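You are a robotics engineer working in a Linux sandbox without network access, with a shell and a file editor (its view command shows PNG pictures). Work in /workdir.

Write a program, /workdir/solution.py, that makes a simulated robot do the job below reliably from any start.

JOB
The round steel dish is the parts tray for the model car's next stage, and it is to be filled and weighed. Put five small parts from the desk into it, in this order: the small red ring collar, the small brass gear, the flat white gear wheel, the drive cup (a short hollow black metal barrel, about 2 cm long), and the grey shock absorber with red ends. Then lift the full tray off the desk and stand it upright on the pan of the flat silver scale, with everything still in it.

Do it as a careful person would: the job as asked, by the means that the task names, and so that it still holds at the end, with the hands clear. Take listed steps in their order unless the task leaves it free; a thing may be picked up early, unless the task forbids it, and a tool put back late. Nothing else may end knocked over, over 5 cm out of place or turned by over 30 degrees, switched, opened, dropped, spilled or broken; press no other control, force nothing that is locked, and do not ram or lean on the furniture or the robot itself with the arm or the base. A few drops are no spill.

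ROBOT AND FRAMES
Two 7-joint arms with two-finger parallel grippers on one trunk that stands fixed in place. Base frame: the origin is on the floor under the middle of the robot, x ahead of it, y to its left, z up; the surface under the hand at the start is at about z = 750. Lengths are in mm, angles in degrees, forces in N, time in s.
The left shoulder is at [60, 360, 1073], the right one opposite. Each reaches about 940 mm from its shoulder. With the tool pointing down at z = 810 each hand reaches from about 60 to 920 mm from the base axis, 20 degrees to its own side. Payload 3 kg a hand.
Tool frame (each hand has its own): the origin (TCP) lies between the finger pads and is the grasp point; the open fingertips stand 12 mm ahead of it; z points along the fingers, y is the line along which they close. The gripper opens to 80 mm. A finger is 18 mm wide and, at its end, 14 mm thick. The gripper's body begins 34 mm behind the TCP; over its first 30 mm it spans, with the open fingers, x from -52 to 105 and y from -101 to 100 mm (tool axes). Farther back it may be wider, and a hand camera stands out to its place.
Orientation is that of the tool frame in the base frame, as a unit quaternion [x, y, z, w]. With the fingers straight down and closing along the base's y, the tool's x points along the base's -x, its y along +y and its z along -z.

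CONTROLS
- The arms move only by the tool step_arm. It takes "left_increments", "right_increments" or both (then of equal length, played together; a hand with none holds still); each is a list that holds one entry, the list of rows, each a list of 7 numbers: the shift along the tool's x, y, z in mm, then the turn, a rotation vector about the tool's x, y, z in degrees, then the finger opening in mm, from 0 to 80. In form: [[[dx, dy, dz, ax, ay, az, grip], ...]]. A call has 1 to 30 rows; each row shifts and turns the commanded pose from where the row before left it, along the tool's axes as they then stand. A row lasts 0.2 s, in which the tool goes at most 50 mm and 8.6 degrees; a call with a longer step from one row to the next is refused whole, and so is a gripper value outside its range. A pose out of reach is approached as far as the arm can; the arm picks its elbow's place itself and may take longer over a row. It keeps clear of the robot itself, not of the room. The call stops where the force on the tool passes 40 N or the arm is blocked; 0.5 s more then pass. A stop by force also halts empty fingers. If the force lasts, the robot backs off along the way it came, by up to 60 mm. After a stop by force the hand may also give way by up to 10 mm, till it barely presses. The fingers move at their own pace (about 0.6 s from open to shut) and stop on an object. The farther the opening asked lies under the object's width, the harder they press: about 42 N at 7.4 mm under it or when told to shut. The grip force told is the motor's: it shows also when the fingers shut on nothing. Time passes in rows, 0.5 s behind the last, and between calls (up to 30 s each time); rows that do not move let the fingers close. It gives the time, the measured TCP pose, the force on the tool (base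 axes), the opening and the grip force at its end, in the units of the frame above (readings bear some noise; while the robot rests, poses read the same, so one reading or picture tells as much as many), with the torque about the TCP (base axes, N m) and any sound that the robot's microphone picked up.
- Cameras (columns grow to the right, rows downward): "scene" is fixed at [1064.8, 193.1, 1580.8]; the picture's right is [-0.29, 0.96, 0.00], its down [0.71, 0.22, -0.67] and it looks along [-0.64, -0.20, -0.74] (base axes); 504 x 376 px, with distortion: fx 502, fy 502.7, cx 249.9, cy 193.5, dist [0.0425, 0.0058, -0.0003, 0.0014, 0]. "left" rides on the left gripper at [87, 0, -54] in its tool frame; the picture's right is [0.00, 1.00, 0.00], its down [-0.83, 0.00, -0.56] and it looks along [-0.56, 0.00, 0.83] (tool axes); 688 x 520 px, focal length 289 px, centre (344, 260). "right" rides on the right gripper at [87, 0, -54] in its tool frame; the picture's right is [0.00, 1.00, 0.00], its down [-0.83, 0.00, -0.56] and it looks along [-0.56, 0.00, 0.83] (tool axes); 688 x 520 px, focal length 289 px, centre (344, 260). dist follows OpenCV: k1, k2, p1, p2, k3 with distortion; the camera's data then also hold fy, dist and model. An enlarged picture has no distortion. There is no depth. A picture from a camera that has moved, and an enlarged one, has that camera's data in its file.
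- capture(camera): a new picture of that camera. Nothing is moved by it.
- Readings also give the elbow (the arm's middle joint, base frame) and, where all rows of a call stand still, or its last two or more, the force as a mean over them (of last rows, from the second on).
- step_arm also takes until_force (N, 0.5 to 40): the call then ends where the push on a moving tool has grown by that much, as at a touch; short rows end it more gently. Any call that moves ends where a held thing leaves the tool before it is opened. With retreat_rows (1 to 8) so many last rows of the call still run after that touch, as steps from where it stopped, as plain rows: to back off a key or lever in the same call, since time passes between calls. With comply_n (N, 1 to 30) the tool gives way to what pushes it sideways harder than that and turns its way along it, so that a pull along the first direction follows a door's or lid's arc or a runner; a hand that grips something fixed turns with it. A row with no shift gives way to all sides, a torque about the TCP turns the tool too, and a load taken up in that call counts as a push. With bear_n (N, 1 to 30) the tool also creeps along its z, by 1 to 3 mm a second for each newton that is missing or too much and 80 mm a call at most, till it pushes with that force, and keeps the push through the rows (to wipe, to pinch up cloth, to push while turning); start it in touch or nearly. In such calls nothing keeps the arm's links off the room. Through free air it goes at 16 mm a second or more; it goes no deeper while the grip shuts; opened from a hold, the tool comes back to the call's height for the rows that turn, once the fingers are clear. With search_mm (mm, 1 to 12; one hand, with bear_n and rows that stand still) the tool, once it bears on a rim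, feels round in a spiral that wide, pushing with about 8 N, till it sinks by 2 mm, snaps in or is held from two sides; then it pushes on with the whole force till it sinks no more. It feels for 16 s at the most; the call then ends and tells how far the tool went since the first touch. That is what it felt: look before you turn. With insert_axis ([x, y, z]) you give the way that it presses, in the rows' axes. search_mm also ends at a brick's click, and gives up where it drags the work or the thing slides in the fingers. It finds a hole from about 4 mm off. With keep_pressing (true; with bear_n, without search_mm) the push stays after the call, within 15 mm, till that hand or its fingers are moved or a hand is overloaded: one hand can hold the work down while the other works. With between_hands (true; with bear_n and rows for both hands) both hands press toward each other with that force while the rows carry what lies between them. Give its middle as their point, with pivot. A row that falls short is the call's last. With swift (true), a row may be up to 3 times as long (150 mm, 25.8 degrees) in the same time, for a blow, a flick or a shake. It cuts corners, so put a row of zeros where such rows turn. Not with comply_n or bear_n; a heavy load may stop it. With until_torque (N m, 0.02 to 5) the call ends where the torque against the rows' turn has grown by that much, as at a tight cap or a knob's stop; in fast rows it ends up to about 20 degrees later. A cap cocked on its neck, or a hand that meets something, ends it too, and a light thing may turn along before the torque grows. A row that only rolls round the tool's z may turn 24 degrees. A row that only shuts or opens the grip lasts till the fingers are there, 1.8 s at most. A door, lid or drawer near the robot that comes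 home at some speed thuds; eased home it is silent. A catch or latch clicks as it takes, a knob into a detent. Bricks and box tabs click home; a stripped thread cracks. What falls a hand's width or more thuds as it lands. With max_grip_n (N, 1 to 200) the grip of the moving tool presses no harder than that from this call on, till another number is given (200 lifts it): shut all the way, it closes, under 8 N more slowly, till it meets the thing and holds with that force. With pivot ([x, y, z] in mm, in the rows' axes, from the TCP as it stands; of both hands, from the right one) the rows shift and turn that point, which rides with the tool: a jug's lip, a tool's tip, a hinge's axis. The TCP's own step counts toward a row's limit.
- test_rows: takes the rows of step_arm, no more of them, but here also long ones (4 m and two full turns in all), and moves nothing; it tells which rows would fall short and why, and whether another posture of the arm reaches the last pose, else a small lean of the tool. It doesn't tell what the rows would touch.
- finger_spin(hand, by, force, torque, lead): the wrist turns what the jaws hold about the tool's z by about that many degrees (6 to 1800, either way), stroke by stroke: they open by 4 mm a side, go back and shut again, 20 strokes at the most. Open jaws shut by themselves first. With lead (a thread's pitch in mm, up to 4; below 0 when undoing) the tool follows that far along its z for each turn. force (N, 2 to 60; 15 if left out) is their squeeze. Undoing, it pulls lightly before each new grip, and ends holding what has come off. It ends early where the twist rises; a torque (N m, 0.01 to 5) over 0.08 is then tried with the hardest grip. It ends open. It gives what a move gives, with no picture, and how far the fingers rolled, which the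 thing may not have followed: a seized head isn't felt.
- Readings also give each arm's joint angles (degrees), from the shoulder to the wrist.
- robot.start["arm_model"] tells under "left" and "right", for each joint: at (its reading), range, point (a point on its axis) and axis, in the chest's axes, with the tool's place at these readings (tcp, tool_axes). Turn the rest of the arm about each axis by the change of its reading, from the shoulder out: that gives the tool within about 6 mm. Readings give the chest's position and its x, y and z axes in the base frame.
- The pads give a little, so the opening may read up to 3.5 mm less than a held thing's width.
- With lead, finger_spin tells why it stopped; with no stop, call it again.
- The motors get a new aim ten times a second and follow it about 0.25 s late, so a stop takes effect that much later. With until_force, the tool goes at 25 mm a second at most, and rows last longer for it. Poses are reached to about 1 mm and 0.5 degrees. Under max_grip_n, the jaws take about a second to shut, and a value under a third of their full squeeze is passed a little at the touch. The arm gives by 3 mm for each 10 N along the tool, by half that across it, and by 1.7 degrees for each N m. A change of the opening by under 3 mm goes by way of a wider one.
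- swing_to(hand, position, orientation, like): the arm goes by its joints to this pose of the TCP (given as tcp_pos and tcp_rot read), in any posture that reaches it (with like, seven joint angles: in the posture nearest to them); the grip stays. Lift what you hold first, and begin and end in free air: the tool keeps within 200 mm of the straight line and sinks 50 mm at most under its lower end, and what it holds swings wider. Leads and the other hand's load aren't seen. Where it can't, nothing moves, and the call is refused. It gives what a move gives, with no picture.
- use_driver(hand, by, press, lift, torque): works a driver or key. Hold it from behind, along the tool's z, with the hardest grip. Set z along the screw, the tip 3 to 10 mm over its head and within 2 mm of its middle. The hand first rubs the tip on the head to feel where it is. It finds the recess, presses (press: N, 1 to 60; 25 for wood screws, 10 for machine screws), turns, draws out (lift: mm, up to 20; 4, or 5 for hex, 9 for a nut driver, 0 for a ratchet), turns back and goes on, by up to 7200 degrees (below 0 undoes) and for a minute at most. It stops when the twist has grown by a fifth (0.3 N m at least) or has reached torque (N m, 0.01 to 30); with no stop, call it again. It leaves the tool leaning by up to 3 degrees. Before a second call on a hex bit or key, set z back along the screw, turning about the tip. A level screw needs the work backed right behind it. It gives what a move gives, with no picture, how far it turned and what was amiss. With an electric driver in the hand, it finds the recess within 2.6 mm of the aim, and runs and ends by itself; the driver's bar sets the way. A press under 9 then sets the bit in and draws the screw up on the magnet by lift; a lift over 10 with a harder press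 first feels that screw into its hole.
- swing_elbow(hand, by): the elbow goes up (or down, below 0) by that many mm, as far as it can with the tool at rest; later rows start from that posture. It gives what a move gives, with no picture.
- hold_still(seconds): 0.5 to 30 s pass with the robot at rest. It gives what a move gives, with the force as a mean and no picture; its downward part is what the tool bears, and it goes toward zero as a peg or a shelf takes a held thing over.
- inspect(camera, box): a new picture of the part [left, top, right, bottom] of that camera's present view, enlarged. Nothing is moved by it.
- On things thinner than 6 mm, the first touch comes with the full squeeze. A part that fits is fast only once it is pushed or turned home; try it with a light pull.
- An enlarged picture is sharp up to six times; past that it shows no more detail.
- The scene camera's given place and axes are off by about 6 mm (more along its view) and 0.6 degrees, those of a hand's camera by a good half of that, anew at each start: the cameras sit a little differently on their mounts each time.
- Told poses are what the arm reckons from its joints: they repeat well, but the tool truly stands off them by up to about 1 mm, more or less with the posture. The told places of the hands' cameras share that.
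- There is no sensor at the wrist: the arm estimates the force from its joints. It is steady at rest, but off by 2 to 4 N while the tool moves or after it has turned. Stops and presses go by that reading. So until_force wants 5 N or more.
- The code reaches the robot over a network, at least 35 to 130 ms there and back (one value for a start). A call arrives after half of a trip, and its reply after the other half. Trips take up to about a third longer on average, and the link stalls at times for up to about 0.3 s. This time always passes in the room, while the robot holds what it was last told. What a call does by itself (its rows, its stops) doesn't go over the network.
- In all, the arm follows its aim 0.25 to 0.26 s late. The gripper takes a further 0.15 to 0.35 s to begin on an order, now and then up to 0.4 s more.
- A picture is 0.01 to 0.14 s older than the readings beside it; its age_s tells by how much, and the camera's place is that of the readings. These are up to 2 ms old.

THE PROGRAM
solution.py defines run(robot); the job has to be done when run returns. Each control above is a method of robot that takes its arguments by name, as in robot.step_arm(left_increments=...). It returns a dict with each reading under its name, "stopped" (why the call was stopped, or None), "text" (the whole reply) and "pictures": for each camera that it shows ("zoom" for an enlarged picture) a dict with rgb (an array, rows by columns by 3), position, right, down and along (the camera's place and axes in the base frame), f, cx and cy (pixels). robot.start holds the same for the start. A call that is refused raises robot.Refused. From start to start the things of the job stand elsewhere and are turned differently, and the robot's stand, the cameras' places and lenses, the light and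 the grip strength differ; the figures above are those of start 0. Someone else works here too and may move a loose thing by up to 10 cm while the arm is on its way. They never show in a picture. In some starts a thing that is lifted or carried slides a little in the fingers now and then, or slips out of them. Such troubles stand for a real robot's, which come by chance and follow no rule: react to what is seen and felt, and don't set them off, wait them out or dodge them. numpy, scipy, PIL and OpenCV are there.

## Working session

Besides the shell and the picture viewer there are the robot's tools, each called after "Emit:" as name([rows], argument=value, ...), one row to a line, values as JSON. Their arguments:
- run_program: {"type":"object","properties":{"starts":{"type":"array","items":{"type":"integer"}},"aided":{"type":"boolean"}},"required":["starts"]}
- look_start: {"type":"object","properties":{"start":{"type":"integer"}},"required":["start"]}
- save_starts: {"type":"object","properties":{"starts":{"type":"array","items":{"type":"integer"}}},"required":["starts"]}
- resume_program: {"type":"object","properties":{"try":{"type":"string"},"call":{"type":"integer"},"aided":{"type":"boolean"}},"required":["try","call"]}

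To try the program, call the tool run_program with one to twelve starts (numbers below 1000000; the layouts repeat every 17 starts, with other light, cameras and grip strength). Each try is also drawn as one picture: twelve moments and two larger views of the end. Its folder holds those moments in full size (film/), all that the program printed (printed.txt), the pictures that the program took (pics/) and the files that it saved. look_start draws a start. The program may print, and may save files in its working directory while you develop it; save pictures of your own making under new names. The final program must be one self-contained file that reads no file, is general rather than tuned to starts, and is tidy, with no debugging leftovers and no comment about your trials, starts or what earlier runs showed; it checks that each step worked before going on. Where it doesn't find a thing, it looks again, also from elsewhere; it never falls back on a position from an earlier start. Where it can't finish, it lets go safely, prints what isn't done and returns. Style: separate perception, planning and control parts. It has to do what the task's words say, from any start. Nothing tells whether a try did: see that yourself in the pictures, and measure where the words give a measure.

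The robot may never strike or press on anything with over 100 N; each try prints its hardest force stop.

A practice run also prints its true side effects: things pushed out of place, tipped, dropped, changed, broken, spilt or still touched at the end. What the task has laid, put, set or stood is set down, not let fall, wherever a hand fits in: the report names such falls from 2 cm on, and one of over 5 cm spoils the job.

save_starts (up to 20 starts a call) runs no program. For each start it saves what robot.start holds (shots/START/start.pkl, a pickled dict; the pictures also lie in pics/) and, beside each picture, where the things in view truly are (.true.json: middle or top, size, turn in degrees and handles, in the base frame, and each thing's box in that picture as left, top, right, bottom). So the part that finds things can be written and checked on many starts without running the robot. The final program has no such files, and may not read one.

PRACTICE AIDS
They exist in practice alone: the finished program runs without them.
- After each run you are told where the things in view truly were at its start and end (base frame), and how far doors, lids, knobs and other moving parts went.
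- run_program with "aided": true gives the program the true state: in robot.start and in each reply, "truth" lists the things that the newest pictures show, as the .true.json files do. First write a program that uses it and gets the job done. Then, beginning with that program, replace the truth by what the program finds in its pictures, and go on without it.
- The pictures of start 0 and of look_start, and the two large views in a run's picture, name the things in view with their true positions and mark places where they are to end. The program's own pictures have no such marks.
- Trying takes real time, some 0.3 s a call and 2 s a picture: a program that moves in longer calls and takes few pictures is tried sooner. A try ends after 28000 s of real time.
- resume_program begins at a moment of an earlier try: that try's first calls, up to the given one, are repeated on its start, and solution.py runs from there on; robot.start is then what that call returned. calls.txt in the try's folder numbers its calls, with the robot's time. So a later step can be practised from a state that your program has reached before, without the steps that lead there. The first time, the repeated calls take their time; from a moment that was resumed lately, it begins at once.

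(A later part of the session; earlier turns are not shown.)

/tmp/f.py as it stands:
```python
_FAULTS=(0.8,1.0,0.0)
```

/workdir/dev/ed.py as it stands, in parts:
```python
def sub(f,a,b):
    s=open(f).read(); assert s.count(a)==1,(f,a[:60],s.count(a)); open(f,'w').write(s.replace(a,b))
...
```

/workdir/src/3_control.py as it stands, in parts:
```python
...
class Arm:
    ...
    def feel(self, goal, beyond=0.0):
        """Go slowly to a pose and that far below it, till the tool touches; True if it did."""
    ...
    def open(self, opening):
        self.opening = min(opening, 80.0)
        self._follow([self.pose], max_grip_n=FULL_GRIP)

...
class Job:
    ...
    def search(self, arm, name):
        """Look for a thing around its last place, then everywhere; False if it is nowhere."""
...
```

```bash
cd /workdir; sed -n 1,300p src/3_control.py
```

```text
# ======================================================================================
# Control
# ======================================================================================

FAST, GENTLE, STEADY, SLOW, CREEP = 42.0, 20.0, 12.0, 4.0, 0.8      # mm in a row, at most
TURN_STEP = 8.0
MAX_ROWS = 30
TOUCH_FORCE = 6.0
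FULL_GRIP, SOFT_GRIP = 200, 6
EMPTY_WIDTH = 0.8           # shut fingers that read less hold nothing
LOOK_HEIGHT = 70.0          # of the TCP over a part, for the last look at it
CARRY_MARGIN = 10.0         # a carried part passes this far over the tallest thing
MAX_SAG = 5.0               # a dish that hangs lower than this has slid in the fingers
HANDOVER = np.array([560.0, 0.0, DESK_Z])       # both hands reach the desk around here
MAX_ATTEMPTS = 8            # at each step

# The middles of the stretches of desk that the left and the right hand look over. Later
# rounds are for things that earlier ones did not find.
SURVEY_ROUNDS = [((640, 300), (640, -230)), ((560, 480), (600, 0)), ((720, 130), (700, -400))]


class JobError(Exception):
    """The job cannot be finished."""


class Arm:
    """One arm with its gripper and its camera."""

    def __init__(self, robot, side):
        self.robot, self.side = robot, side
        self.reach = Reach(robot.start, side)
        sign = 1 if side == "left" else -1
        self.rest = Pose(np.array([400.0, sign * 540.0, DESK_Z + 280]), tool_down(-sign * 55))
        self._read(robot.start)
        self.opening = 80.0
        self.lens = robot.start["pictures"][side]
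        self.mount, self.mount_scores = told_mount(self.lens, self.pose), [0.5]

    def _read(self, reply):
        self.pose = Pose(np.array(reply[f"{self.side}_tcp_pos"], float),
                         Rotation.from_quat(reply[f"{self.side}_tcp_rot"]))
        self.width = float(reply[f"{self.side}_grip_width"])

    @property
    def yaw(self):
        return self.reach.wrist_yaw(self.pose)

    @property
    def is_holding(self):
        return self.opening == 0 and self.width > EMPTY_WIDTH

    def is_at(self, pose, tolerance=5.0):
        turn = (self.pose.rotation.inv() * pose.rotation).magnitude()
        return (np.linalg.norm(self.pose.position - pose.position) < tolerance
                and np.degrees(turn) < tolerance)

    def height_over(self, pose):
        return self.pose.position[2] - pose.position[2]

    def _line(self, start, goal, step, eased=False):
        """Poses on a straight line to the goal, turning within the wrist's range."""
        ends = np.array([[*pose.position, *lean_and_yaw(pose.rotation)[0],
                          self.reach.wrist_yaw(pose)] for pose in (start, goal)])
        change = ends[1] - ends[0]
        turn = np.linalg.norm(change[3:6]) + abs(change[6])
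        count = max(np.linalg.norm(change[:3]) / step, turn / TURN_STEP)
        shares = np.linspace(0, 1, 2 + int(1.5 * count + 1 if eased else count))[1:]
        if eased:
            shares = shares ** 2 * (3 - 2 * shares)
        return [Pose(way[:3], Rotation.from_rotvec(way[3:6], degrees=True) * tool_down(way[6]))
                for way in ends[0] + shares[:, None] * change]

    def _follow(self, path, **options):
        """Go through poses, one in each row; False if something stopped the move."""
        rows = [[*map(float, a.locate(b.position)),
                 *map(float, (a.rotation.inv() * b.rotation).as_rotvec(degrees=True)),
                 float(self.opening)] for a, b in zip([self.pose] + path, path)]
        for first in range(0, len(rows), MAX_ROWS):
            increments = {f"{self.side}_increments": [rows[first:first + MAX_ROWS]]}
            reply = self.robot.step_arm(**increments, **options)
            self._read(reply)
            if reply["stopped"]:
                return False
        return True

    def move(self, goal, step=FAST):
        """Go straight to a pose; False if the tool did not get there."""
        if not self._follow(self._line(self.pose, goal, step, eased=True)) and self.opening == 0:
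            self._follow([self.pose] * 3)       # fingers that lost their load need time to shut
        return self.is_at(goal)

    def feel(self, goal, beyond=0.0):
        """Go slowly to a pose and that far below it, till the tool touches; True if it did."""
        for _ in range(2):      # an early touch may be no more than noise in the force reading
            way = goal.position - self.pose.position
            near = goal.shifted(-way * 5 / max(np.linalg.norm(way), 5))
            path = (self._line(self.pose, near, SLOW)
                    + self._line(near, goal.shifted(-UP * beyond), CREEP))
            touched = not self._follow(path, until_force=TOUCH_FORCE)
            if self.height_over(goal) < 3:
                break
        return touched

    def lower(self):
        """Creep straight down till what is held stands on something."""
        self._follow(self._line(self.pose, self.pose.at_height(DESK_Z + TIP - 4), CREEP),
                     until_force=TOUCH_FORCE)

    def rise(self, z):
        if self.pose.position[2] < z - 3:
            self.move(self.pose.at_height(z), GENTLE)

    def travel(self, goal, opening=80.0):
        """Take the empty hand to a pose in free air; False if it did not get there."""
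        self.rise(min(DESK_Z + LOOK_HEIGHT, goal.position[2]))
        if self.is_at(goal) and self.opening == opening:
            return True
        self.opening = opening
        return self.move(goal) or self.move(goal, GENTLE)

    def park(self):
        self.travel(self.rest)

    def open(self, opening):
        self.opening = min(opening, 80.0)
        self._follow([self.pose], max_grip_n=FULL_GRIP)

    def shut(self, force=FULL_GRIP):
        self.opening = 0.0
        self._follow([self.pose] * 2, max_grip_n=force)

    def let_go(self, opening):
        """Open the fingers and draw them back along their length."""
        self.open(opening)
        self.move(self.pose.shifted(-30 * self.pose.rotation.apply(UP)), STEADY)

    def _capture(self):
        return self.robot.capture(camera=self.side)["pictures"][self.side]

    def _calibrate(self):
        """Measure how the camera sits, unless that is known well enough."""
        if self.width > 75 and max(self.mount_scores) < 0.85 and len(self.mount_scores) < 5:
            mount, score = measure_mount(View(self._capture(), self.pose, self.width, self.mount))
            if score > max(self.mount_scores):
                self.mount = mount
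            self.mount_scores.append(score)

    def take_stand(self, pose):
        """Take the open hand to a pose to look from; False if it did not get there."""
        arrived = self.travel(pose)
        self._calibrate()
        return arrived

    def look(self, centre=None, reach=None):
        """A new picture: the whole view, or the part of it around a place, enlarged."""
        if centre is None:
            return View(self._capture(), self.pose, self.width, self.mount)
        corners = np.vstack([square_grid(centre + UP * z, reach, 2 * reach) for z in (0, 20)])
        pixels = View(self.lens, self.pose, self.width, self.mount).project(corners)
        size = np.array(self.lens["rgb"].shape[1::-1])
        low = np.clip(pixels.min(axis=0), 0, size - 80)
        high = np.clip(pixels.max(axis=0), low + 80, size)
        reply = self.robot.inspect(camera=self.side, box=[int(edge) for edge in (*low, *high)])
        return View(reply["pictures"]["zoom"], self.pose, self.width, self.mount)


class Desk:
    """What is known of the things on the desk."""

    def __init__(self):
        self.things = {}
        self.clutter = KDTree(np.zeros((0, 2)))
        self.failures = []      # tool poses at which a grasp has failed

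    @property
    def dish(self):
        return self.things.get(DISH)

    @property
    def scale(self):
        return self.things.get(SCALE)

    def is_packed(self, name):
        return name in self.things and is_over_dish(self.things[name].foot, self.dish)

    def open_steps(self):
        """The things that are not yet where they belong, in the job's order."""
        steps = [name for name in PARTS if not self.is_packed(name)]
        if not (self.dish and self.scale and is_on_pan(self.dish, self.scale)):
            steps.append(DISH)
        return steps

    def obstacles(self, *but):
        button = Thing("tare button", BUTTON, self.scale.place(BUTTON_PLACE))
        return [thing for thing in self.things.values() if thing.name not in but] + [button]

    def note(self, thing, lost=False):
        """Record a sighting, unless it is at odds with a part's known place; True if recorded."""
        known = self.things.get(thing.name)
        if known and thing.name == DISH:
            for name in filter(self.is_packed, PARTS):
                part = self.things[name]
                self.things[name] = replace(part, foot=part.foot + thing.foot - known.foot)
        elif known and thing.name in PARTS and not lost:
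            if (is_over_dish(thing.foot, self.dish) != self.is_packed(thing.name)
                    or level_distance(thing.foot, known.foot) > 130):
                return False
        self.things[thing.name] = thing
        return True

    def trust(self, match):
        """How much better a match is than it has to be, less for each failed grasp there."""
        failed = sum(level_distance(match.foot, pose.position) < 20 for pose in self.failures)
        return match.score - MIN_SCORE[match.name] - 0.05 * failed

    def ranked(self, name, matches):
        return sorted((match for match in matches if match and match.name == name),
                      key=self.trust, reverse=True)

    def sure_of(self, names):
        return {name for name in names if self.trust(self.things[name]) > 0.1}

    def note_best(self, names, matches, lost=()):
        """Record the best match for each of these things; returns the names of those seen."""
        good = list(filter(is_good, matches))
        return {name for name in names
                if any(self.note(match, name in lost) for match in self.ranked(name, good))}

    def take_in(self, sights, lost, matches):
        """Add what views show around places to the matches, and record the best of them."""
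        seen = self.note_best([SCALE], matches)
        matches += [find_dish(view, centre, reach, self.scale) for view, centre, reach in sights
                    if DISH in lost or np.abs(self.dish.foot - centre)[:2].max() < reach]
        seen |= self.note_best([DISH], matches)
        matches += [part for sight in sights for part in find_parts(*sight, self.dish, self.scale)]
        return seen | self.note_best(PARTS, matches, lost)

    def note_clutter(self, sights):
        places = np.vstack([find_clutter(*sight) for sight in sights])
        for thing in self.things.values():
            places = places[thing.outline_distance(places) > 1.3 * thing.shape.height + 8]
        self.clutter = KDTree(np.vstack([self.clutter.data, places[:, :2]]))


class Job:
    """Works through the steps, checking each one."""

    def __init__(self, robot):
        self.arms = [Arm(robot, "left"), Arm(robot, "right")]
        self.desk = Desk()
        self.free_side = None   # the bearing at which the dish's rim is to be gripped
        self.unseen = []        # parts that were put into the dish but are not to be seen

    # ----- looking -----

    def survey(self, wanted, known=()):
        """Look over the whole desk from above for the wanted things; returns those not found."""
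        wanted, seen, matches = set(wanted), set(), list(known)
        for middles in SURVEY_ROUNDS:
            sights = []
            # A hand that is out at work moves first, to make room for the other.
            for arm, middle in sorted(zip(self.arms, middles), key=lambda x: x[0].is_at(x[0].rest)):
                middle = at_height(middle, DESK_Z)
                arm.take_stand(Pose(middle + (-113, 0, 326), tool_down(0)))
                if SCALE in wanted:
                    matches.append(find_scale(arm.look(), middle, 270))
                for offset in itertools.product((-110, 110), (-135, 135), (0,)):
                    sights.append((arm.look(middle + offset, 170), middle + offset, 150))
            seen |= self.desk.take_in(sights, wanted, matches)
            closer = [self.zoom_in(hint.foot)
                      for name in PARTS if name in wanted - self.desk.sure_of(seen)
                      for hint in self.desk.ranked(name, matches)[:3]]
            seen |= self.desk.take_in(closer, wanted, matches)
            self.desk.note_clutter(sights)
            if wanted <= self.desk.sure_of(seen):
                break
        return wanted - seen

    def zoom_in(self, place):
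        arm = min(self.arms, key=lambda arm: level_distance(place, arm.pose.position))
        return arm.look(place, 55), place, 30

    def engage(self, arm):
        """Get the other hand out of this one's way."""
        for other in self.arms:
            if other is not arm:
                other.park()

    def nearest_arm(self, place):
        return min(self.arms, key=lambda arm: level_distance(place, arm.reach.shoulder)
                   + 100 * arm.is_at(arm.rest))

    def look_down(self, arm, place, height, turn=0):
        self.engage(arm)
        arm.take_stand(plan_view(arm.reach, arm.mount, place, height, arm.yaw + turn))

    def observe(self, arm, centre, reach, lost=()):
        return self.desk.take_in([(arm.look(centre, reach + 25), centre, reach)], lost, [])

    def check_dish(self, arm, names):
```

```bash
cd /workdir; sed -n 300,600p src/3_control.py
```

```text
    def check_dish(self, arm, names):
        """Make sure that these parts are in the dish, or find where they are instead."""
        unseen = {DISH, *names}
        for turn in (0, 80, -160):
            self.look_down(arm, self.desk.dish.foot, 170, turn)
            unseen -= self.observe(arm, self.desk.dish.foot, 60)
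            if DISH in unseen:
                self.recover(arm, DISH)
            if not unseen:
                break
        self.unseen = [name for name in names if name in unseen and not self.search(arm, name)]

    def check_scale(self):
        scale = self.desk.scale
        arm = self.nearest_arm(scale.foot)
        self.look_down(arm, scale.foot, 300, wrap(arm.reach.outward(scale.foot) - arm.yaw))
        seen = find_scale(arm.look(scale.foot, 230), scale.foot, 120)
        if seen:
            self.desk.note(seen)
        else:
            self.require([SCALE])

    def search(self, arm, name):
        """Look for a thing around its last place, then everywhere; False if it is nowhere."""
        place = self.desk.things[name].foot
        seen = set()
        for turn in (0, 90):
            self.look_down(arm, place, 260, turn)
            seen |= self.observe(arm, place, 150, [name])
            if name in self.desk.sure_of(seen):
                return True
        nearby = [self.desk.things[name]] if name in seen else []
        return not self.survey([name], nearby)

    def require(self, names):
        missing = self.survey(names)
        if missing:
            raise JobError(f"cannot find the {', the '.join(sorted(missing))}")

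    def recover(self, arm, name):
        if not self.search(arm, name):
            raise JobError(f"cannot find the {name} any more")

    # ----- filling the dish -----

    def plan_pick(self, arm, name, near_yaw=None):
        part = self.desk.things[name]
        return plan_pick(arm.reach, part, self.desk.obstacles(name), self.desk.clutter,
                         self.desk.failures, near_yaw or arm.reach.outward(part.foot))

    def choose_arm(self, name):
        """The arm that takes a part best, if possible one that also reaches the dish."""
        options = []
        for arm in self.arms:
            grasp = self.plan_pick(arm, name)
            if grasp:
                lean = arm.reach.least_lean(self.desk.dish.foot + UP * (DISH_FLOOR + TIP))
                cost = (grasp.cost + (300 if lean is None else 4 * lean) + 3 * arm.is_at(arm.rest)
                        + level_distance(grasp.thing.foot, arm.reach.shoulder) / 50)
                options.append((cost, arm, grasp))
        if not options:
            raise JobError(f"the {name} is out of reach")
        return min(options, key=lambda option: option[0])[1:]

    def approach(self, arm, grasp):
        """Hover over a part till it is seen right under the hand; the final grasp, or None."""
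        name = grasp.thing.name
        for _ in range(4):
            foot = grasp.thing.foot
            arm.take_stand(grasp.pose.at_height(foot[2] + LOOK_HEIGHT))
            if name not in self.observe(arm, foot, 55):
                self.desk.failures.append(grasp.pose)
                return None
            grasp = self.plan_pick(arm, name, arm.yaw)
            if grasp is None or arm.is_at(grasp.pose.at_height(foot[2] + LOOK_HEIGHT), 20):
                return grasp
        return None

    def pick(self, arm, grasp):
        """Feel for the surface beside a part and grip the part; False if that fails."""
        arm.opening = grasp.opening
        arm.move(grasp.pose.shifted(UP * 28), GENTLE)
        on_surface = grasp.pose.shifted(-UP * grasp.tip_height)
        arm.feel(on_surface, 4)
        if arm.height_over(on_surface) < 2.5:
            arm.move(arm.pose.shifted(UP * grasp.tip_height), SLOW)
            arm.shut(SOFT_GRIP if grasp.by_ends else FULL_GRIP)
            if -(12 if grasp.by_ends else 4) < arm.width - grasp.width < 3:
                return True
        self.desk.failures.append(grasp.pose)
        arm.let_go(grasp.opening)
        return False

    def carry(self, arm, grasp, goal):
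        """Take the held part over a pose, just clear of the other things; False if that fails."""
        tallest = max(thing.foot[2] + thing.shape.height for thing in self.desk.obstacles(*PARTS))
        z = tallest + CARRY_MARGIN - goal.rotation.apply(grasp.held_foot)[2]
        arm.rise(z)
        return arm.is_holding and arm.move(goal.at_height(z), GENTLE) and arm.is_holding

    def carry_into_dish(self, arm, grasp):
        """Bring the held part down on the dish's floor; False if that fails."""
        for _ in range(4):
            dish = self.desk.dish
            goal = plan_into_dish(arm.reach, grasp, dish, self.free_side,
                                  self.desk.obstacles(grasp.thing.name, DISH))
            if goal is None or not self.carry(arm, grasp, goal):
                return False
            seen = (find_dish(arm.look(dish.foot, 75), dish.foot, 20, self.desk.scale)
                    or find_dish(arm.look(), dish.foot, 120, self.desk.scale))
            if seen is None:
                return False
            self.desk.note(seen)
            if level_distance(seen.foot, dish.foot) < 5:
                goal = goal.shifted(seen.foot - dish.foot)
                arm.feel(goal, 8)
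                if arm.height_over(goal) < 13:
                    return True
        return False

    def put_aside(self, arm, grasp, wanted):
        """Bring the held part down on a free place of the desk."""
        obstacles = self.desk.obstacles(grasp.thing.name)
        spot = free_spot(wanted, grasp.thing.shape, obstacles, self.desk.clutter)
        goal = plan_onto_desk(arm.reach, grasp, spot, obstacles) or grasp.pose
        if not (self.carry(arm, grasp, goal) and arm.feel(goal, 4)) and arm.is_holding:
            arm.lower()

    def transfer(self, name):
        """One attempt to put a part into the dish, or else to where that is easier."""
        arm, grasp = self.choose_arm(name)
        self.engage(arm)
        grasp = self.approach(arm, grasp)
        if grasp is None or not self.pick(arm, grasp):
            self.recover(arm, name)
            return
        packed = not grasp.by_ends and self.carry_into_dish(arm, grasp)
        if arm.is_holding and not packed:
            self.put_aside(arm, grasp, grasp.thing.foot if grasp.by_ends else HANDOVER)
        foot = arm.pose.apply(grasp.held_foot)
        foot[2] = support_height(foot, self.desk.dish, self.desk.scale)
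        self.desk.note(replace(grasp.thing, foot=foot), lost=True)
        arm.let_go(grasp.opening if grasp.by_ends else arm.width + RELEASE_GAP)
        if not packed:
            self.recover(arm, name)
        self.check_dish(arm if packed else self.nearest_arm(self.desk.dish.foot), [name] * packed)

    # ----- weighing -----

    def plan_dish_move(self, obstacles):
        """The arm, grasp and target for the dish's next move: onto the pan, else nearer to it."""
        dish, scale = self.desk.dish, self.desk.scale
        for target in (scale.place(PAN_PLACE),
                       free_spot(HANDOVER, dish.shape, [scale], self.desk.clutter)):
            for arm in sorted(self.arms, key=lambda x: level_distance(target, x.reach.shoulder)):
                grasp = plan_rim_grasp(arm.reach, dish, target, obstacles, self.desk.failures)
                if grasp:
                    return arm, grasp, target
        raise JobError(f"the {DISH} is out of reach")

    def grip_rim(self, arm, grasp):
        """Pinch the dish's wall, after a last look at it; the final grasp, or None."""
        dish, back = grasp.thing, -grasp.pose.rotation.apply(UP)
        arm.travel(grasp.pose.shifted(back * 25 + UP * 30), RIM_OPENING)
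        seen = find_dish(arm.look(dish.foot, 75), dish.foot, 20, self.desk.scale)
        if seen is None or np.linalg.norm(seen.foot - dish.foot) > 6:
            return None
        grasp = replace(grasp, thing=replace(dish, foot=seen.foot),
                        pose=grasp.pose.shifted(seen.foot - dish.foot))
        arm.move(grasp.pose.shifted(back * 22), GENTLE)
        arm.feel(grasp.pose)
        if arm.is_at(grasp.pose, 4.0):
            arm.shut()
            if arm.is_holding and arm.width < RIM_THICKNESS + 3:
                return grasp
        self.desk.failures.append(grasp.pose)
        arm.let_go(RIM_OPENING)
        return None

    def follow_pan(self, arm, grasp, target):
        """Where the pan's middle is now, seen past the dish that the hand holds over it."""
        view, scale = arm.look(), self.desk.scale
        view.hide(arm.pose.apply(grasp.held_foot) + np.vstack([circle(56, 23), circle(48, -4)]))
        seen = find_scale(view, scale.foot, 110, scale.yaw + np.arange(-40, 41, 4))
        if seen is None:
            return target
        self.desk.note(seen)
        return seen.place(PAN_PLACE)

    @staticmethod
    def holds_level(arm, grasp):
        """Whether the dish is seen to sit in the fingers as it was gripped."""
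        foot = arm.pose.apply(grasp.held_foot)
        dish = find_held_dish(arm.look(), foot) if arm.is_holding else None
        return bool(dish) and dish.place(circle(DISH_FLOOR_RADIUS))[:, 2].min() > foot[2] - MAX_SAG

    @staticmethod
    def move_dish(arm, grasp, foot):
        """Take the held dish level to a place; False if that fails."""
        pose = plan_dish_landing(arm.reach, grasp, foot)
        return pose is not None and arm.move(pose, STEADY) and arm.is_holding

    def carry_dish(self, arm, grasp, target):
        """Lift the held dish and bring it down on the target; False if that fails."""
        way = plan_dish_way(grasp.thing, target, self.desk.scale, self.desk.clutter)
        for before, foot in zip(way[:1] + way, way[:-1]):
            if not (self.move_dish(arm, grasp, foot) and self.holds_level(arm, grasp)):
                if arm.is_holding and self.desk.scale.outline_distance(foot) < RIM_RADIUS:
                    self.move_dish(arm, grasp, before)      # back to where it can stand flat
                return False
        for _ in range(3):
            if not self.move_dish(arm, grasp, at_height(target, way[-1][2])):
                return False
            now = self.follow_pan(arm, grasp, target) if target[2] > DESK_Z else target
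            if level_distance(now, target) < 8:
                return arm.feel(arm.pose.shifted(UP * (target[2] - way[-1][2])), 6)
            target = now
        return False

    def weigh(self):
        """One attempt to stand the full dish on the pan, or else where that is easier."""
        self.check_scale()
        arm, _, _ = self.plan_dish_move(self.desk.obstacles(DISH))
        self.check_dish(arm, PARTS)
        if self.desk.open_steps() != [DISH]:
            return
        arm, grasp, target = self.plan_dish_move(self.desk.obstacles(DISH))
        self.engage(arm)
        grasp = self.grip_rim(arm, grasp)
        if grasp is None:
            return
        if not self.carry_dish(arm, grasp, target) and arm.is_holding:
            arm.lower()
        self.desk.note(resting_dish(arm.pose.apply(grasp.held_foot), self.desk.scale))
        arm.let_go(RIM_OPENING)
        self.check_scale()
        self.check_dish(self.nearest_arm(self.desk.dish.foot), PARTS)

    # ----- the whole job -----

    def work(self):
        self.require(SHAPES)
        _, grasp, _ = self.plan_dish_move(self.desk.obstacles(DISH, *PARTS))
        self.free_side = bearing(grasp.pose.position - grasp.thing.foot)
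        attempts = dict.fromkeys(SHAPES, 0)
        while self.desk.open_steps():
            name = self.desk.open_steps()[0]
            attempts[name] += 1
            if attempts[name] > MAX_ATTEMPTS:
                raise JobError(f"{MAX_ATTEMPTS} attempts at the {name} failed")
            if name == DISH:
                self.weigh()
            else:
                self.transfer(name)

    def clear_hands(self):
        """Set down whatever is still held, and draw both hands back."""
        for arm in self.arms:
            if arm.is_holding:
                arm.lower()
                arm.let_go(arm.width + 12)
            arm.park()

    def report(self):
        for name in self.desk.open_steps():
            print(f"Not done: the {name} is not "
                  + (f"on the {SCALE}'s pan." if name == DISH else f"in the {DISH}."))
        for name in self.unseen:
            print(f"Not sure: the {name} was put into the {DISH}, but is not to be seen there.")
        if not self.desk.open_steps() and not self.unseen:
            print(f"Done: the {DISH} stands on the {SCALE} with all five parts in it.")


def run(robot):
    job = Job(robot)
    for stage in (job.work, job.clear_hands):
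        try:
            stage()
        except (JobError, robot.Refused) as reason:
            print(f"Stopped: {reason}")
    job.report()
```

```bash
cd /workdir; sed -n 145,158p runs/013_start48/calls.txt | cut -c1-260; dev/sum runs/013*; cat dev/patch_log.py; cat dev/ed.py
```

```text
145 260.4 s step_arm
146 261.3 s step_arm
147 264.1 s step_arm
148 265.5 s step_arm
149 267.0 s step_arm
150 271.4 s step_arm
151 273.1 s step_arm
152 274.1 s step_arm
153 275.7 s step_arm
154 277.0 s step_arm
155 278.8 s step_arm
156 278.8 s inspect
157 281.9 s step_arm
158 282.0 s inspect
== runs/013_start46: surveyTpickin[DROP]searchcd+Tpickin[DROP]searchcdTsearchsurvey+Tpickin[DROP]searchcd+Tpickin[DROP]searchcd+Tpickin[DROP]searchcdweighcscdgrip_rimcarry_dish[DROP]cscdweighcscdgrip_rimcarry_dishcscd
== runs/013_start47: surveyTpickin[DROP]searchcd+Tpickin[DROP]searchsurveycdTpicksearchsurvey+Tpickin[DROP]searchsurveycd+Tpickin[DROP]searchcdTpickin[DROP]searchcdweighcscdgrip_rimcarry_dish[DROP]cscd
== runs/013_start48: surveyTpickin[DROP]searchcd+Tpickin[DROP]searchcd+Tpickin[DROP]searchcd+Tpickin[DROP]searchcdTpickput_asidesearchcd+weighcscdgrip_rimcarry_dish[DROP]cscdweighcscdgrip_rimcarry_dishcscd
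152 l t 274.1 n 1 [703.5, 122.1, 762.4] yaw -95 lean 0 F [0.5, 0.2, 0.7] w 69.6 0.0 @1 the force on the tool passed its limit at 40 N (the readings are from after the stop)
== runs/013_start52: survey+Tpickin[DROP]searchcd+Tpickin[DROP]searchcdTpickin[DROP]searchsurveycdTpickin[DROP]searchcdweighcscdsearchsurveygrip_rimcarry_dish[DROP]cscd


# ---- development only: logging ----
import pickle as _pk, time as _time, traceback as _tb
_NAMES={'red collar':COLLAR,'brass pinion':PINION,'spur gear':WHEEL,'drive cup':CUP,'model shock absorber':SHOCK,'steel parts dish':DISH,'parts scale':SCALE}
_LOG=open('log.txt','w',buffering=1); _TRUTH={}; _PICS=[]; _CALLS=[]; _N=[0]
np.set_printoptions(precision=1,suppress=True)
def _log(*a): print(*a,file=_LOG)
def _note(d):
    for t in d.get('truth',[]):
        if t['name'] in _NAMES:
            n=_NAMES[t['name']]; o=_TRUTH.get(n)
            if o and (np.linalg.norm(np.array(o['centre'])-t['centre'])>1.8 or abs(o['tilt']-t['tilt'])>2): _log('      ~',n,t['centre'],'tilt',t['tilt'],'yaw',t['yaw'],t['foot_top_z'])
            _TRUTH[n]=t
class _Robot:
    def __init__(s,r): s.r=r; s.start=r.start; s.Refused=r.Refused; _note(r.start)
    def __getattr__(s,k):
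        def f(**kw):
            _N[0]+=1
            d=getattr(s.r,k)(**kw)
            if k=='step_arm':
                h='left' if 'left_increments' in kw else 'right'
                extra=[l for l in d['text'].split('\n') if not l.startswith(('clock','left','right','chest','stopped','truth'))]
                _log(_N[0],h[0],'t',d['clock'],'n',len(kw[h+'_increments'][0]),d[h+'_tcp_pos'],'yaw %.0f lean %.0f'%(lean_and_yaw(Rotation.from_quat(d[h+'_tcp_rot']))[1],np.linalg.norm(lean_and_yaw(Rotation.from_quat(d[h+'_tcp_rot']))[0])),'F',d[h+'_contact_force'],'w',d[h+'_grip_width'],d[h+'_gripper_force'],'feel' if 'until_force' in kw else '',(d['stopped'] or '').replace('the force on the tool changed by as much as was asked','TOUCH').split('; the comm')[0],*extra)
            _note(d); return d
        return f
def _keep(arm,p):
    p['index']=len(_PICS)
    _PICS.append(dict(side=arm.side,call=_N[0],png=cv2.imencode('.png',p['rgb'],[cv2.IMWRITE_PNG_COMPRESSION,1])[1],pic={k:x for k,x in p.items() if k!='rgb'},pos=arm.pose.position,quat=arm.pose.rotation.as_quat(),width=arm.width,truth=dict(_TRUTH)))
    return p
_look=Arm.look; _cap=Arm._capture
def _look2(self,*a,**k):
    v=_look(self,*a,**k)
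    if 'index' not in v.picture: _keep(self,v.picture)
    return v
Arm.look=_look2; Arm._capture=lambda self:_keep(self,_cap(self))
View.index=property(lambda v:v.picture.get('index',-1))
def _fmt(r):
    if isinstance(r,Thing): return f"<{r.name} {r.foot} yaw {r.yaw:.0f} h {r.shape.height} s {r.score:.2f}"+(f" tilt {r.tilt.as_rotvec(degrees=True)}" if r.tilt.magnitude()>0 else '')+">"
    if isinstance(r,Grasp): return f"<grasp {r.pose.position} open {r.opening} w {r.width} cost {r.cost:.0f} ends {r.by_ends}>"
    if isinstance(r,Pose): return f"<pose {r.position}>"
    if isinstance(r,View): return f"pic{r.index}"
    if isinstance(r,Arm): return r.side
    if isinstance(r,dict): return _fmt(list(r.values()))
    if isinstance(r,Shape): return ''
    if isinstance(r,(list,tuple,set)): return '['+' '.join(map(_fmt,r))+']'
    if isinstance(r,np.ndarray) and r.size>6: return f'array{r.shape}'
    if isinstance(r,(Job,Reach)): return ''
    return str(r)
def _trace(name,f,args=True,before=False):
    def g(*a,**k):
        if before: _log('>>',name,*map(_fmt,a))
        t=_time.process_time(); r=f(*a,**k)
        if name.startswith('find_'): _CALLS.append((name,a[0].index,a[1:3]))
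        q=[m for m in (best_match(x for x in r if x.name==n) for n in PARTS) if m] if name=='find_parts' else r
        if name!='find_clutter' and (not before or r is not None): _log('  ',name,*(map(_fmt,a[:3]) if args and not before else ()),'->',_fmt(q),'' if before else '(%.1fs)'%(_time.process_time()-t))
        return r
    return g
def _wrap_all():
    G=globals()
    for n in list(G):
        if n.startswith(('find_','measure_')): G[n]=_trace(n,G[n])
        if n in('plan_pick','plan_into_dish','plan_onto_desk','plan_rim_grasp'): G[n]=_trace(n,G[n],False)
    for n in ('survey','transfer','pick','weigh','check_dish','check_scale','search','put_aside','carry_into_dish','grip_rim','carry_dish','clear_hands'):
        if hasattr(Job,n): setattr(Job,n,_trace(n,getattr(Job,n),before=True))
_run=run
def run(robot):
    _wrap_all()
    try: _run(_Robot(robot))
    except Exception:
        _log(_tb.format_exc()); raise
    finally:
        _pk.dump(dict(pics=_PICS,calls=_CALLS),open('data.pkl','wb'))
def sub(f,a,b):
    s=open(f).read(); assert s.count(a)==1,(f,a[:60],s.count(a)); open(f,'w').write(s.replace(a,b))
def between(f,a,b,new):
    s=open(f).read(); i=s.index(a); j=s.index(b,i); open(f,'w').write(s[:i]+new+s[j:])
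H='src/0_head.py'; P='src/1_perception.py'; L='src/2_planning.py'; C='src/3_control.py'
```

```bash
cd /workdir; awk '/^139 /,/^158 /' runs/013_start48/log.txt | cut -c1-220 | head -50
```

```text
(no output)
```

```bash
cd /workdir; grep -n '^152 ' runs/013_start48/log.txt | cut -c1-20; N=$(grep -n '^152 ' runs/013_start48/log.txt | cut -d: -f1); sed -n "$((N-28)),$((N+12))p" runs/013_start48/log.txt | cut -c1-220
```

```text
298:152 l t 274.1 n 
   find_parts pic42 [709.4  82.8 750. ] 150 -> [<red collar [719.   21.1 754. ] yaw 0 h 6 s 0.91> <brass gear [725.6  35.3 754. ] yaw 0 h 5 s 0.83> <white gear wheel [732.    3.1 754. ] yaw 0 h 5 s 0.91> <drive cup [735.
   search -> True 
>> check_dish  left []
140 l t 248.2 n 6 [775.7, 16.5, 868.2] yaw -4 lean 0 F [2.0, 0.7, 1.8] w 79.9 0.0  
   find_dish pic43 [735.5  16.7 750. ] 60 -> <parts tray [735.4  17.1 750. ] yaw 0 h 21 s 0.80> (0.1s)
   find_parts pic43 [735.5  16.7 750. ] 60 -> [<red collar [720.   20.6 754. ] yaw 0 h 6 s 0.83> <brass gear [726.   35.4 754. ] yaw 0 h 5 s 0.74> <white gear wheel [732.9   3.  754. ] yaw 0 h 5 s 0.98> <drive cup [736.9
>> transfer  shock absorber
   plan_pick -> <grasp [723.7  82.  763.5] open 75.0 w 59 cost 112 ends True> (0.1s)
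   plan_pick -> <grasp [722.1  83.8 764.6] open 20.0 w 14 cost 986 ends False> (0.0s)
142 l t 253.9 n 18 [723.8, 81.4, 821.5] yaw -93 lean 0 F [2.7, -2.9, 4.6] w 79.9 0.0  
   find_parts pic44 [723.7  82.  750. ] 55 -> [<brass gear [726.2  36.3 754. ] yaw 0 h 5 s 0.92> <drive cup [736.8  27.6 754. ] yaw 0 h 18 s 0.82> <shock absorber [723.9  81.7 750. ] yaw 176 h 14 s 0.91>] (0.7s)
   plan_pick -> <grasp [723.9  81.7 763.5] open 75.0 w 59 cost 108 ends True> (0.1s)
>> pick  left <grasp [723.9  81.7 763.5] open 75.0 w 59 cost 108 ends True>
144 l t 256.2 n 4 [722.8, 81.8, 790.7] yaw -95 lean 0 F [3.5, -0.8, 5.6] w 75.1 0.1  
145 l t 260.4 n 18 [725.3, 81.5, 762.2] yaw -95 lean 0 F [-0.2, 1.2, 3.7] w 74.7 0.1 feel 
146 l t 261.3 n 2 [725.3, 81.5, 762.2] yaw -95 lean 0 F [0.3, 0.9, 2.0] w 74.7 0.1  
147 l t 264.1 n 2 [724.9, 81.3, 762.2] yaw -95 lean 0 F [0.6, -1.3, 1.9] w 50.3 4.6  
      ~ shock absorber [717.0, 82.0, 757.0] tilt 1 yaw -93.0 [750.0, 764.0]
   pick -> True 
>> put_aside  left <grasp [723.9  81.7 763.5] open 75.0 w 59 cost 108 ends True> [723.9  81.7 750. ]
   plan_onto_desk -> <pose [703.9 121.7 763.5]> (0.0s)
148 l t 265.5 n 4 [723.9, 82.3, 792.5] yaw -95 lean 0 F [-1.6, 0.3, -1.4] w 50.3 4.9  
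      ~ shock absorber [716.0, 83.0, 787.0] tilt 1 yaw -93.0 [780.0, 794.0]
149 l t 267.0 n 5 [704.4, 121.4, 794.6] yaw -95 lean 0 F [-0.8, 0.0, -0.2] w 50.3 4.7  
      ~ shock absorber [696.0, 122.0, 789.0] tilt 0 yaw -93.0 [782.0, 797.0]
150 l t 271.4 n 19 [704.4, 121.7, 762.3] yaw -95 lean 0 F [-1.2, -0.3, 2.7] w 50.3 4.9 feel 
      ~ shock absorber [697.0, 123.0, 757.0] tilt 1 yaw -93.0 [750.0, 764.0]
151 l t 273.1 n 6 [704.4, 121.7, 762.3] yaw -95 lean 0 F [0.4, -0.1, 0.1] w 50.3 5.0 feel stopped in row 6 (left hand): TOUCH
152 l t 274.1 n 1 [703.5, 122.1, 762.4] yaw -95 lean 0 F [0.5, 0.2, 0.7] w 69.6 0.0  stopped in row 1 (left hand): the force on the tool passed its limit at 40 N (the readings are from after the stop) stops so far: 1, th
      ~ shock absorber [692.0, 123.0, 757.0] tilt 0 yaw -94.0 [750.0, 764.0]
153 l t 275.7 n 5 [704.0, 121.8, 792.5] yaw -95 lean 0 F [1.0, 0.0, -0.4] w 75.5 0.0   stops so far: 1, the hardest at 40 N
>> search  left shock absorber
154 l t 277.0 n 4 [703.5, 121.8, 819.9] yaw -95 lean 0 F [0.2, 0.0, -1.0] w 75.5 0.1   stops so far: 1, the hardest at 40 N
155 l t 278.8 n 6 [706.0, 104.8, 958.7] yaw -95 lean 0 F [0.3, 1.4, 0.7] w 79.9 0.0   stops so far: 1, the hardest at 40 N
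   find_dish pic45 [704.4 121.7 750. ] 150 -> <parts tray [735.7  18.8 750. ] yaw 0 h 21 s 0.84> (0.1s)
   find_parts pic45 [704.4 121.7 750. ] 150 -> [<red collar [719.3  22.2 754. ] yaw 0 h 6 s 0.90> <brass gear [725.7  36.7 754. ] yaw 0 h 5 s 0.88> <white gear wheel [732.1   4.1 754. ] yaw 0 h 5 s 0.85> <drive cup [736.
   search -> True 
>> check_dish  left []
157 l t 281.9 n 7 [734.1, -21.4, 868.0] yaw -95 lean 0 F [-0.5, 1.9, -0.5] w 79.9 0.0   stops so far: 1, the hardest at 40 N
   find_dish pic46 [735.7  18.8 750. ] 60 -> <parts tray [736.1  17.1 750. ] yaw 0 h 21 s 0.86> (0.1s)
   find_parts pic46 [735.7  18.8 750. ] 60 -> [<red collar [719.5  20.5 754. ] yaw 0 h 6 s 0.85> <brass gear [726.3  35.6 754. ] yaw 0 h 5 s 0.79> <white gear wheel [732.7   2.9 754. ] yaw 0 h 5 s 0.97> <drive cup [737.7
```

```bash
cd /workdir; python3 - <<'E'
import glob,re
for f in sorted(glob.glob('runs/01[123]*/log.txt')):
    L=open(f).read().split('\n')
    for i,l in enumerate(L):
        if l.startswith('>> pick'):
            c=[x for x in L[i+1:i+12] if re.match(r'\d+ [lr] t',x)][:5]
            out=[]
            for x in c[1:]:
                m=re.search(r'n (\d+) \[([-\d.]+), ([-\d.]+), ([-\d.]+)\].*lean (\d+) F \[.*?, .*?, ([-\d.]+)\] w ([\d.]+)',x)
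                out.append(f"z{m[4]} F{m[6]} w{m[7]}{' T' if 'TOUCH' in x else ' f' if 'feel' in x else ''}")
            if ' T' not in ' '.join(out[:2]): print(f[5:17],'lean',m[5],' | '.join(out))
E
grep -c '>> pick' runs/01[123]*/log.txt | awk -F: '{s+=$2}END{print s}'; grep -h TOUCH runs/013_start48/log.txt | head -2
```

```text
012_start40/ lean 0 z762.2 F5.3 w27.8 f | z766.4 F0.6 w27.8 | z766.3 F0.7 w12.2 | z800.8 F0.3 w12.2
013_start46/ lean 3 z779.5 F0.6 w29.9 f | z779.5 F0.8 w29.9 | z779.6 F0.2 w25.2 | z794.9 F-0.9 w25.2
013_start48/ lean 0 z762.2 F3.7 w74.7 f | z762.2 F2.0 w74.7 | z762.2 F1.9 w50.3 | z792.5 F-1.4 w50.3
013_start52/ lean 0 z762.2 F3.6 w28.4 f | z766.1 F-0.7 w28.2 | z766.0 F-0.9 w12.1 | z800.9 F-1.2 w12.1
104
32 l t 50.6 n 18 [595.0, 278.2, 762.4] yaw 6 lean 0 F [2.0, 0.3, -0.3] w 28.1 0.0 feel stopped in row 18 (left hand): TOUCH
49 l t 78.5 n 18 [652.3, 158.0, 762.5] yaw -34 lean 0 F [1.8, 1.1, 0.4] w 28.1 0.0 feel stopped in row 17 (left hand): TOUCH
```

```bash
cd /workdir; python3 - <<'E'
exec(open('dev/ed.py').read())
sub(C,"TOUCH_FORCE = 6.0\n","TOUCH_FORCE = 6.0\nFEEL_DEPTH = 7.0            # a surface is felt for this far below where it should be\n")
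sub(C,"arm.feel(on_surface, 4)","arm.feel(on_surface, FEEL_DEPTH)")
sub(C,"arm.feel(goal, 4)","arm.feel(goal, FEEL_DEPTH)")
sub(C,"arm.feel(goal, 8)","arm.feel(goal, FEEL_DEPTH)")
sub(C,"way[-1][2])), 6)","way[-1][2])), FEEL_DEPTH)")
E
echo '_FAULTS=(0.0,0.0,0.8)' > /tmp/f.py; dev/build /tmp/f.py dev/patch_fault.py dev/patch_log.py
```

```text
1720 solution.py
```

Emit:
run_program(starts=[54,56,60,62,66], aided=true)

```text
start 54: the program ran to its end; ended at 634 s after 304 calls; force stops 0; side effects: none; picture: runs/014_start54/film.png
truly, at the start (base frame, mm): red collar middle [764.0, 265.0, 753.0], turned 94.0 degrees; steel parts dish middle [711.0, 72.0, 760.0], turned -168.0 degrees; brass pinion middle [624.0, 167.0, 752.0], turned -44.0 degrees; spur gear middle [602.0, -130.0, 752.0], turned 52.0 degrees; drive cup middle [652.0, 184.0, 759.0], turned -11.0 degrees; model shock absorber middle [733.0, -13.0, 757.0], turned 100.0 degrees; parts scale pan top [798.0, -120.0, 768.0], turned -90.0 degrees; parts scale tare button middle [694.0, -175.0, 769.0], slid to -0.0 (shut 0.0, open 2.0); parts scale middle [780.0, -120.0, 759.0], turned -90.0 degrees; shock absorber rod middle [707.0, -17.0, 757.0], slid to -0.0 (shut 0.0, open 11.0); steel washer middle [736.0, 59.0, 755.0], turned -168.0 degrees; steel washer middle [736.0, 80.0, 755.0], turned -128.0 degrees; hub carrier middle [818.0, -364.0, 766.0], turned -70.0 degrees; wheel nut middle [815.0, -410.0, 780.0], turned -120.0 degrees; drive shaft middle [878.0, -290.0, 753.0], turned -94.0 degrees; hub carrier middle [817.0, -411.0, 766.0], turned -120.0 degrees
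truly, at the end (base frame, mm): red collar middle [777.0, -65.0, 775.0], turned 94.0 degrees; steel parts dish middle [802.0, -66.0, 778.0], turned -165.0 degrees; brass pinion middle [797.0, -47.0, 774.0], turned -139.0 degrees; spur gear middle [794.0, -86.0, 774.0], turned -23.0 degrees; drive cup middle [779.0, -48.0, 781.0], turned -39.0 degrees; model shock absorber middle [812.0, -74.0, 779.0], turned 3.0 degrees; parts scale pan top [798.0, -120.0, 768.0], turned -90.0 degrees; instruction sheet middle [635.0, 800.0, 750.0], its own corners [[523.0, 863.0, 750.0], [538.0, 715.0, 750.0], [747.0, 737.0, 750.0], [732.0, 885.0, 750.0]], 100% lying open
truly, parts that move: parts scale tare button slides from 0 (shut) to 2 (open) mm: -0 at the start, -0 to -0 on the way, -0 at the end; shock absorber rod slides from 0 (shut) to 11 (open) mm: -0 at the start, -0 to 7.6 on the way, -0 at the end; grub screw turns from 0 (shut) to 400 (open) degrees: 0 at the start, 0 to 0 on the way, 0 at the end
Stopped: 8 attempts at the parts tray failed
Not done: the parts tray is not on the scale's pan.

start 56: the program ran to its end; ended at 251 s after 135 calls; force stops 0; side effects: none; picture: runs/014_start56/film.png
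truly, at the start (base frame, mm): red collar middle [655.0, 409.0, 753.0], turned 19.0 degrees; steel parts dish middle [653.0, -11.0, 760.0], turned -100.0 degrees; brass pinion middle [505.0, 267.0, 752.0], turned 38.0 degrees; spur gear middle [657.0, 97.0, 752.0], turned 77.0 degrees; drive cup middle [593.0, -166.0, 759.0], turned 85.0 degrees; model shock absorber middle [551.0, -141.0, 757.0], turned -136.0 degrees; parts scale pan top [748.0, -170.0, 768.0], turned -90.0 degrees; parts scale tare button middle [644.0, -225.0, 769.0], slid to -0.0 (shut 0.0, open 2.0); parts scale middle [730.0, -170.0, 759.0], turned -90.0 degrees; shock absorber rod middle [568.0, -159.0, 757.0], slid to -0.0 (shut 0.0, open 11.0); wheel nut middle [765.0, -415.0, 780.0], turned -70.0 degrees; steel washer middle [675.0, 7.0, 755.0], turned -100.0 degrees; drive shaft middle [828.0, -340.0, 753.0], turned -94.0 degrees; steel washer middle [655.0, 15.0, 755.0], turned -60.0 degrees; hub carrier middle [768.0, -414.0, 766.0], turned -70.0 degrees; drive shaft middle [850.0, -340.0, 753.0], turned -84.0 degrees
truly, at the end (base frame, mm): red collar middle [728.0, -159.0, 775.0], turned 19.0 degrees; steel parts dish middle [747.0, -164.0, 778.0], turned -100.0 degrees; brass pinion middle [747.0, -145.0, 775.0], turned -52.0 degrees; spur gear middle [738.0, -181.0, 774.0], turned 7.0 degrees; drive cup middle [728.0, -143.0, 781.0], turned 57.0 degrees; model shock absorber middle [762.0, -174.0, 779.0], turned 0.0 degrees; parts scale pan top [748.0, -170.0, 768.0], turned -90.0 degrees; instruction sheet middle [585.0, 750.0, 750.0], its own corners [[473.0, 812.0, 750.0], [488.0, 665.0, 750.0], [697.0, 687.0, 750.0], [682.0, 834.0, 750.0]], 100% lying open
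truly, parts that move: parts scale tare button slides from 0 (shut) to 2 (open) mm: -0 at the start, -0 to -0 on the way, -0 at the end; shock absorber rod slides from 0 (shut) to 11 (open) mm: -0 at the start, -0 to -0 on the way, -0 at the end; right suspension arm turns from 0 (shut) to 22 (open) degrees: -0 at the start, -0 to -0 on the way, -0 at the end; grub screw turns from 0 (shut) to 400 (open) degrees: -0 at the start, -0 to -0 on the way, -0 at the end
Done: the parts tray stands on the scale with all five parts in it.

start 60: the program ran to its end; ended at 542 s after 292 calls; force stops 0; side effects: none; picture: runs/014_start60/film.png
truly, at the start (base frame, mm): red collar middle [547.0, 447.0, 753.0], turned -81.0 degrees; steel parts dish middle [638.0, 126.0, 760.0], turned -93.0 degrees; brass pinion middle [506.0, 415.0, 752.0], turned -12.0 degrees; spur gear middle [468.0, 152.0, 752.0], turned -34.0 degrees; drive cup middle [478.0, -94.0, 759.0], turned 172.0 degrees; model shock absorber middle [511.0, 362.0, 757.0], turned 5.0 degrees; parts scale pan top [698.0, -120.0, 768.0], turned -90.0 degrees; shock absorber rod middle [509.0, 387.0, 757.0], slid to -0.0 (shut 0.0, open 11.0); parts scale middle [680.0, -120.0, 759.0], turned -90.0 degrees; parts scale tare button middle [594.0, -175.0, 769.0], slid to -0.0 (shut 0.0, open 2.0); steel washer middle [657.0, 147.0, 755.0], turned -93.0 degrees; steel washer middle [637.0, 152.0, 755.0], turned -53.0 degrees; gearbox cover middle [888.0, -82.0, 761.0], turned 176.0 degrees; 2 mm black hex key middle [850.0, 175.0, 751.0], turned -102.0 degrees; small screwdriver middle [785.0, 414.0, 758.0], turned 7.0 degrees; drive shaft middle [778.0, -290.0, 753.0], turned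 -94.0 degrees
truly, at the end (base frame, mm): red collar middle [668.0, -70.0, 775.0], turned -87.0 degrees; steel parts dish middle [692.0, -74.0, 778.0], turned -104.0 degrees; brass pinion middle [687.0, -52.0, 775.0], turned 157.0 degrees; spur gear middle [686.0, -90.0, 774.0], turned -148.0 degrees; drive cup middle [672.0, -53.0, 781.0], turned 170.0 degrees; model shock absorber middle [705.0, -81.0, 779.0], turned 4.0 degrees; parts scale pan top [698.0, -120.0, 768.0], turned -90.0 degrees; instruction sheet middle [535.0, 800.0, 750.0], its own corners [[423.0, 863.0, 750.0], [438.0, 715.0, 750.0], [647.0, 737.0, 750.0], [632.0, 885.0, 750.0]], 100% lying open; hub carrier middle [717.0, -411.0, 766.0], turned -120.0 degrees; narrow model wheel middle [725.0, -685.0, 771.0], turned -40.0 degrees
truly, parts that move: shock absorber rod slides from 0 (shut) to 11 (open) mm: -0 at the start, -0 to -0 on the way, -0 at the end; parts scale tare button slides from 0 (shut) to 2 (open) mm: -0 at the start, -0 to -0 on the way, -0 at the end; right suspension arm turns from 0 (shut) to 22 (open) degrees: -0 at the start, -0 to -0 on the way, -0 at the end; grub screw turns from 0 (shut) to 400 (open) degrees: -0 at the start, -0 to -0 on the way, 0 at the end
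Stopped: 8 attempts at the parts tray failed
Not done: the parts tray is not on the scale's pan.

start 62: the program ran to its end; ended at 262 s after 138 calls; force stops 0; side effects: none; picture: runs/014_start62/film.png
truly, at the start (base frame, mm): red collar middle [567.0, 26.0, 753.0], turned 1.0 degrees; steel parts dish middle [750.0, 50.0, 760.0], turned -90.0 degrees; brass pinion middle [630.0, -21.0, 752.0], turned 100.0 degrees; spur gear middle [699.0, -293.0, 752.0], turned -37.0 degrees; drive cup middle [714.0, 149.0, 759.0], turned 162.0 degrees; model shock absorber middle [662.0, 42.0, 757.0], turned -65.0 degrees; parts scale pan top [798.0, -170.0, 768.0], turned -90.0 degrees; parts scale tare button middle [694.0, -225.0, 769.0], slid to -0.0 (shut 0.0, open 2.0); shock absorber rod middle [685.0, 52.0, 757.0], slid to -0.0 (shut 0.0, open 11.0); steel washer middle [747.0, 76.0, 755.0], turned -50.0 degrees; steel washer middle [768.0, 72.0, 755.0], turned -90.0 degrees; parts scale middle [780.0, -170.0, 759.0], turned -90.0 degrees; small screwdriver middle [886.0, 364.0, 758.0], turned 7.0 degrees; 3 mm silver hex key middle [862.0, 409.0, 751.0], turned -10.0 degrees; hub carrier middle [818.0, -414.0, 766.0], turned -70.0 degrees; 2 mm black hex key middle [950.0, 125.0, 751.0], turned -102.0 degrees
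truly, at the end (base frame, mm): red collar middle [780.0, -165.0, 775.0], turned -3.0 degrees; steel parts dish middle [800.0, -172.0, 778.0], turned -94.0 degrees; brass pinion middle [799.0, -148.0, 774.0], turned 47.0 degrees; spur gear middle [791.0, -191.0, 774.0], turned -52.0 degrees; drive cup middle [781.0, -151.0, 781.0], turned -172.0 degrees; model shock absorber middle [816.0, -157.0, 780.0], turned 173.0 degrees; parts scale pan top [798.0, -170.0, 768.0], turned -90.0 degrees; instruction sheet middle [635.0, 750.0, 750.0], its own corners [[523.0, 812.0, 750.0], [538.0, 665.0, 750.0], [747.0, 687.0, 750.0], [732.0, 834.0, 750.0]], 100% lying open
truly, parts that move: parts scale tare button slides from 0 (shut) to 2 (open) mm: -0 at the start, -0 to -0 on the way, -0 at the end; shock absorber rod slides from 0 (shut) to 11 (open) mm: -0 at the start, -0 to -0 on the way, -0 at the end; grub screw turns from 0 (shut) to 400 (open) degrees: -0 at the start, -0 to -0 on the way, 0 at the end; right suspension arm turns from 0 (shut) to 22 (open) degrees: -0 at the start, -0 to -0 on the way, -0 at the end
Done: the parts tray stands on the scale with all five parts in it.

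start 66: the program ran to its end; ended at 298 s after 144 calls; force stops 0; side effects: none; picture: runs/014_start66/film.png
truly, at the start (base frame, mm): red collar middle [727.0, 120.0, 753.0], turned 2.0 degrees; steel parts dish middle [769.0, -36.0, 760.0], turned -128.0 degrees; brass pinion middle [614.0, -67.0, 752.0], turned 31.0 degrees; spur gear middle [592.0, 12.0, 752.0], turned -140.0 degrees; drive cup middle [769.0, 87.0, 759.0], turned -7.0 degrees; model shock absorber middle [629.0, 251.0, 757.0], turned -12.0 degrees; parts scale pan top [798.0, -220.0, 768.0], turned -90.0 degrees; parts scale tare button middle [694.0, -275.0, 769.0], slid to -0.0 (shut 0.0, open 2.0); parts scale middle [780.0, -220.0, 759.0], turned -90.0 degrees; shock absorber rod middle [634.0, 276.0, 757.0], slid to -0.0 (shut 0.0, open 11.0); steel washer middle [797.0, -30.0, 755.0], turned -128.0 degrees; steel washer middle [783.0, -14.0, 755.0], turned -88.0 degrees; wheel nut middle [815.0, -465.0, 780.0], turned -70.0 degrees; drive shaft middle [878.0, -390.0, 753.0], turned -94.0 degrees; hub carrier middle [818.0, -464.0, 766.0], turned -70.0 degrees; drive shaft middle [900.0, -390.0, 753.0], turned -84.0 degrees
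truly, at the end (base frame, mm): red collar middle [769.0, -231.0, 775.0], turned 3.0 degrees; steel parts dish middle [797.0, -238.0, 778.0], turned -126.0 degrees; brass pinion middle [795.0, -214.0, 774.0], turned 76.0 degrees; spur gear middle [784.0, -256.0, 774.0], turned -116.0 degrees; drive cup middle [779.0, -216.0, 781.0], turned -46.0 degrees; model shock absorber middle [810.0, -246.0, 779.0], turned 2.0 degrees; parts scale pan top [800.0, -241.0, 768.0], turned -87.0 degrees; instruction sheet middle [635.0, 700.0, 750.0], its own corners [[523.0, 762.0, 750.0], [538.0, 615.0, 750.0], [747.0, 637.0, 750.0], [732.0, 784.0, 750.0]], 100% lying open
truly, parts that move: parts scale tare button slides from 0 (shut) to 2 (open) mm: -0 at the start, -0 to -0 on the way, -0 at the end; shock absorber rod slides from 0 (shut) to 11 (open) mm: -0 at the start, -0 to -0 on the way, -0 at the end; right suspension arm turns from 0 (shut) to 22 (open) degrees: -0 at the start, -0 to -0 on the way, -0 at the end; grub screw turns from 0 (shut) to 400 (open) degrees: 0 at the start, 0 to 0 on the way, 0 at the end
Done: the parts tray stands on the scale with all five parts in it.
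```

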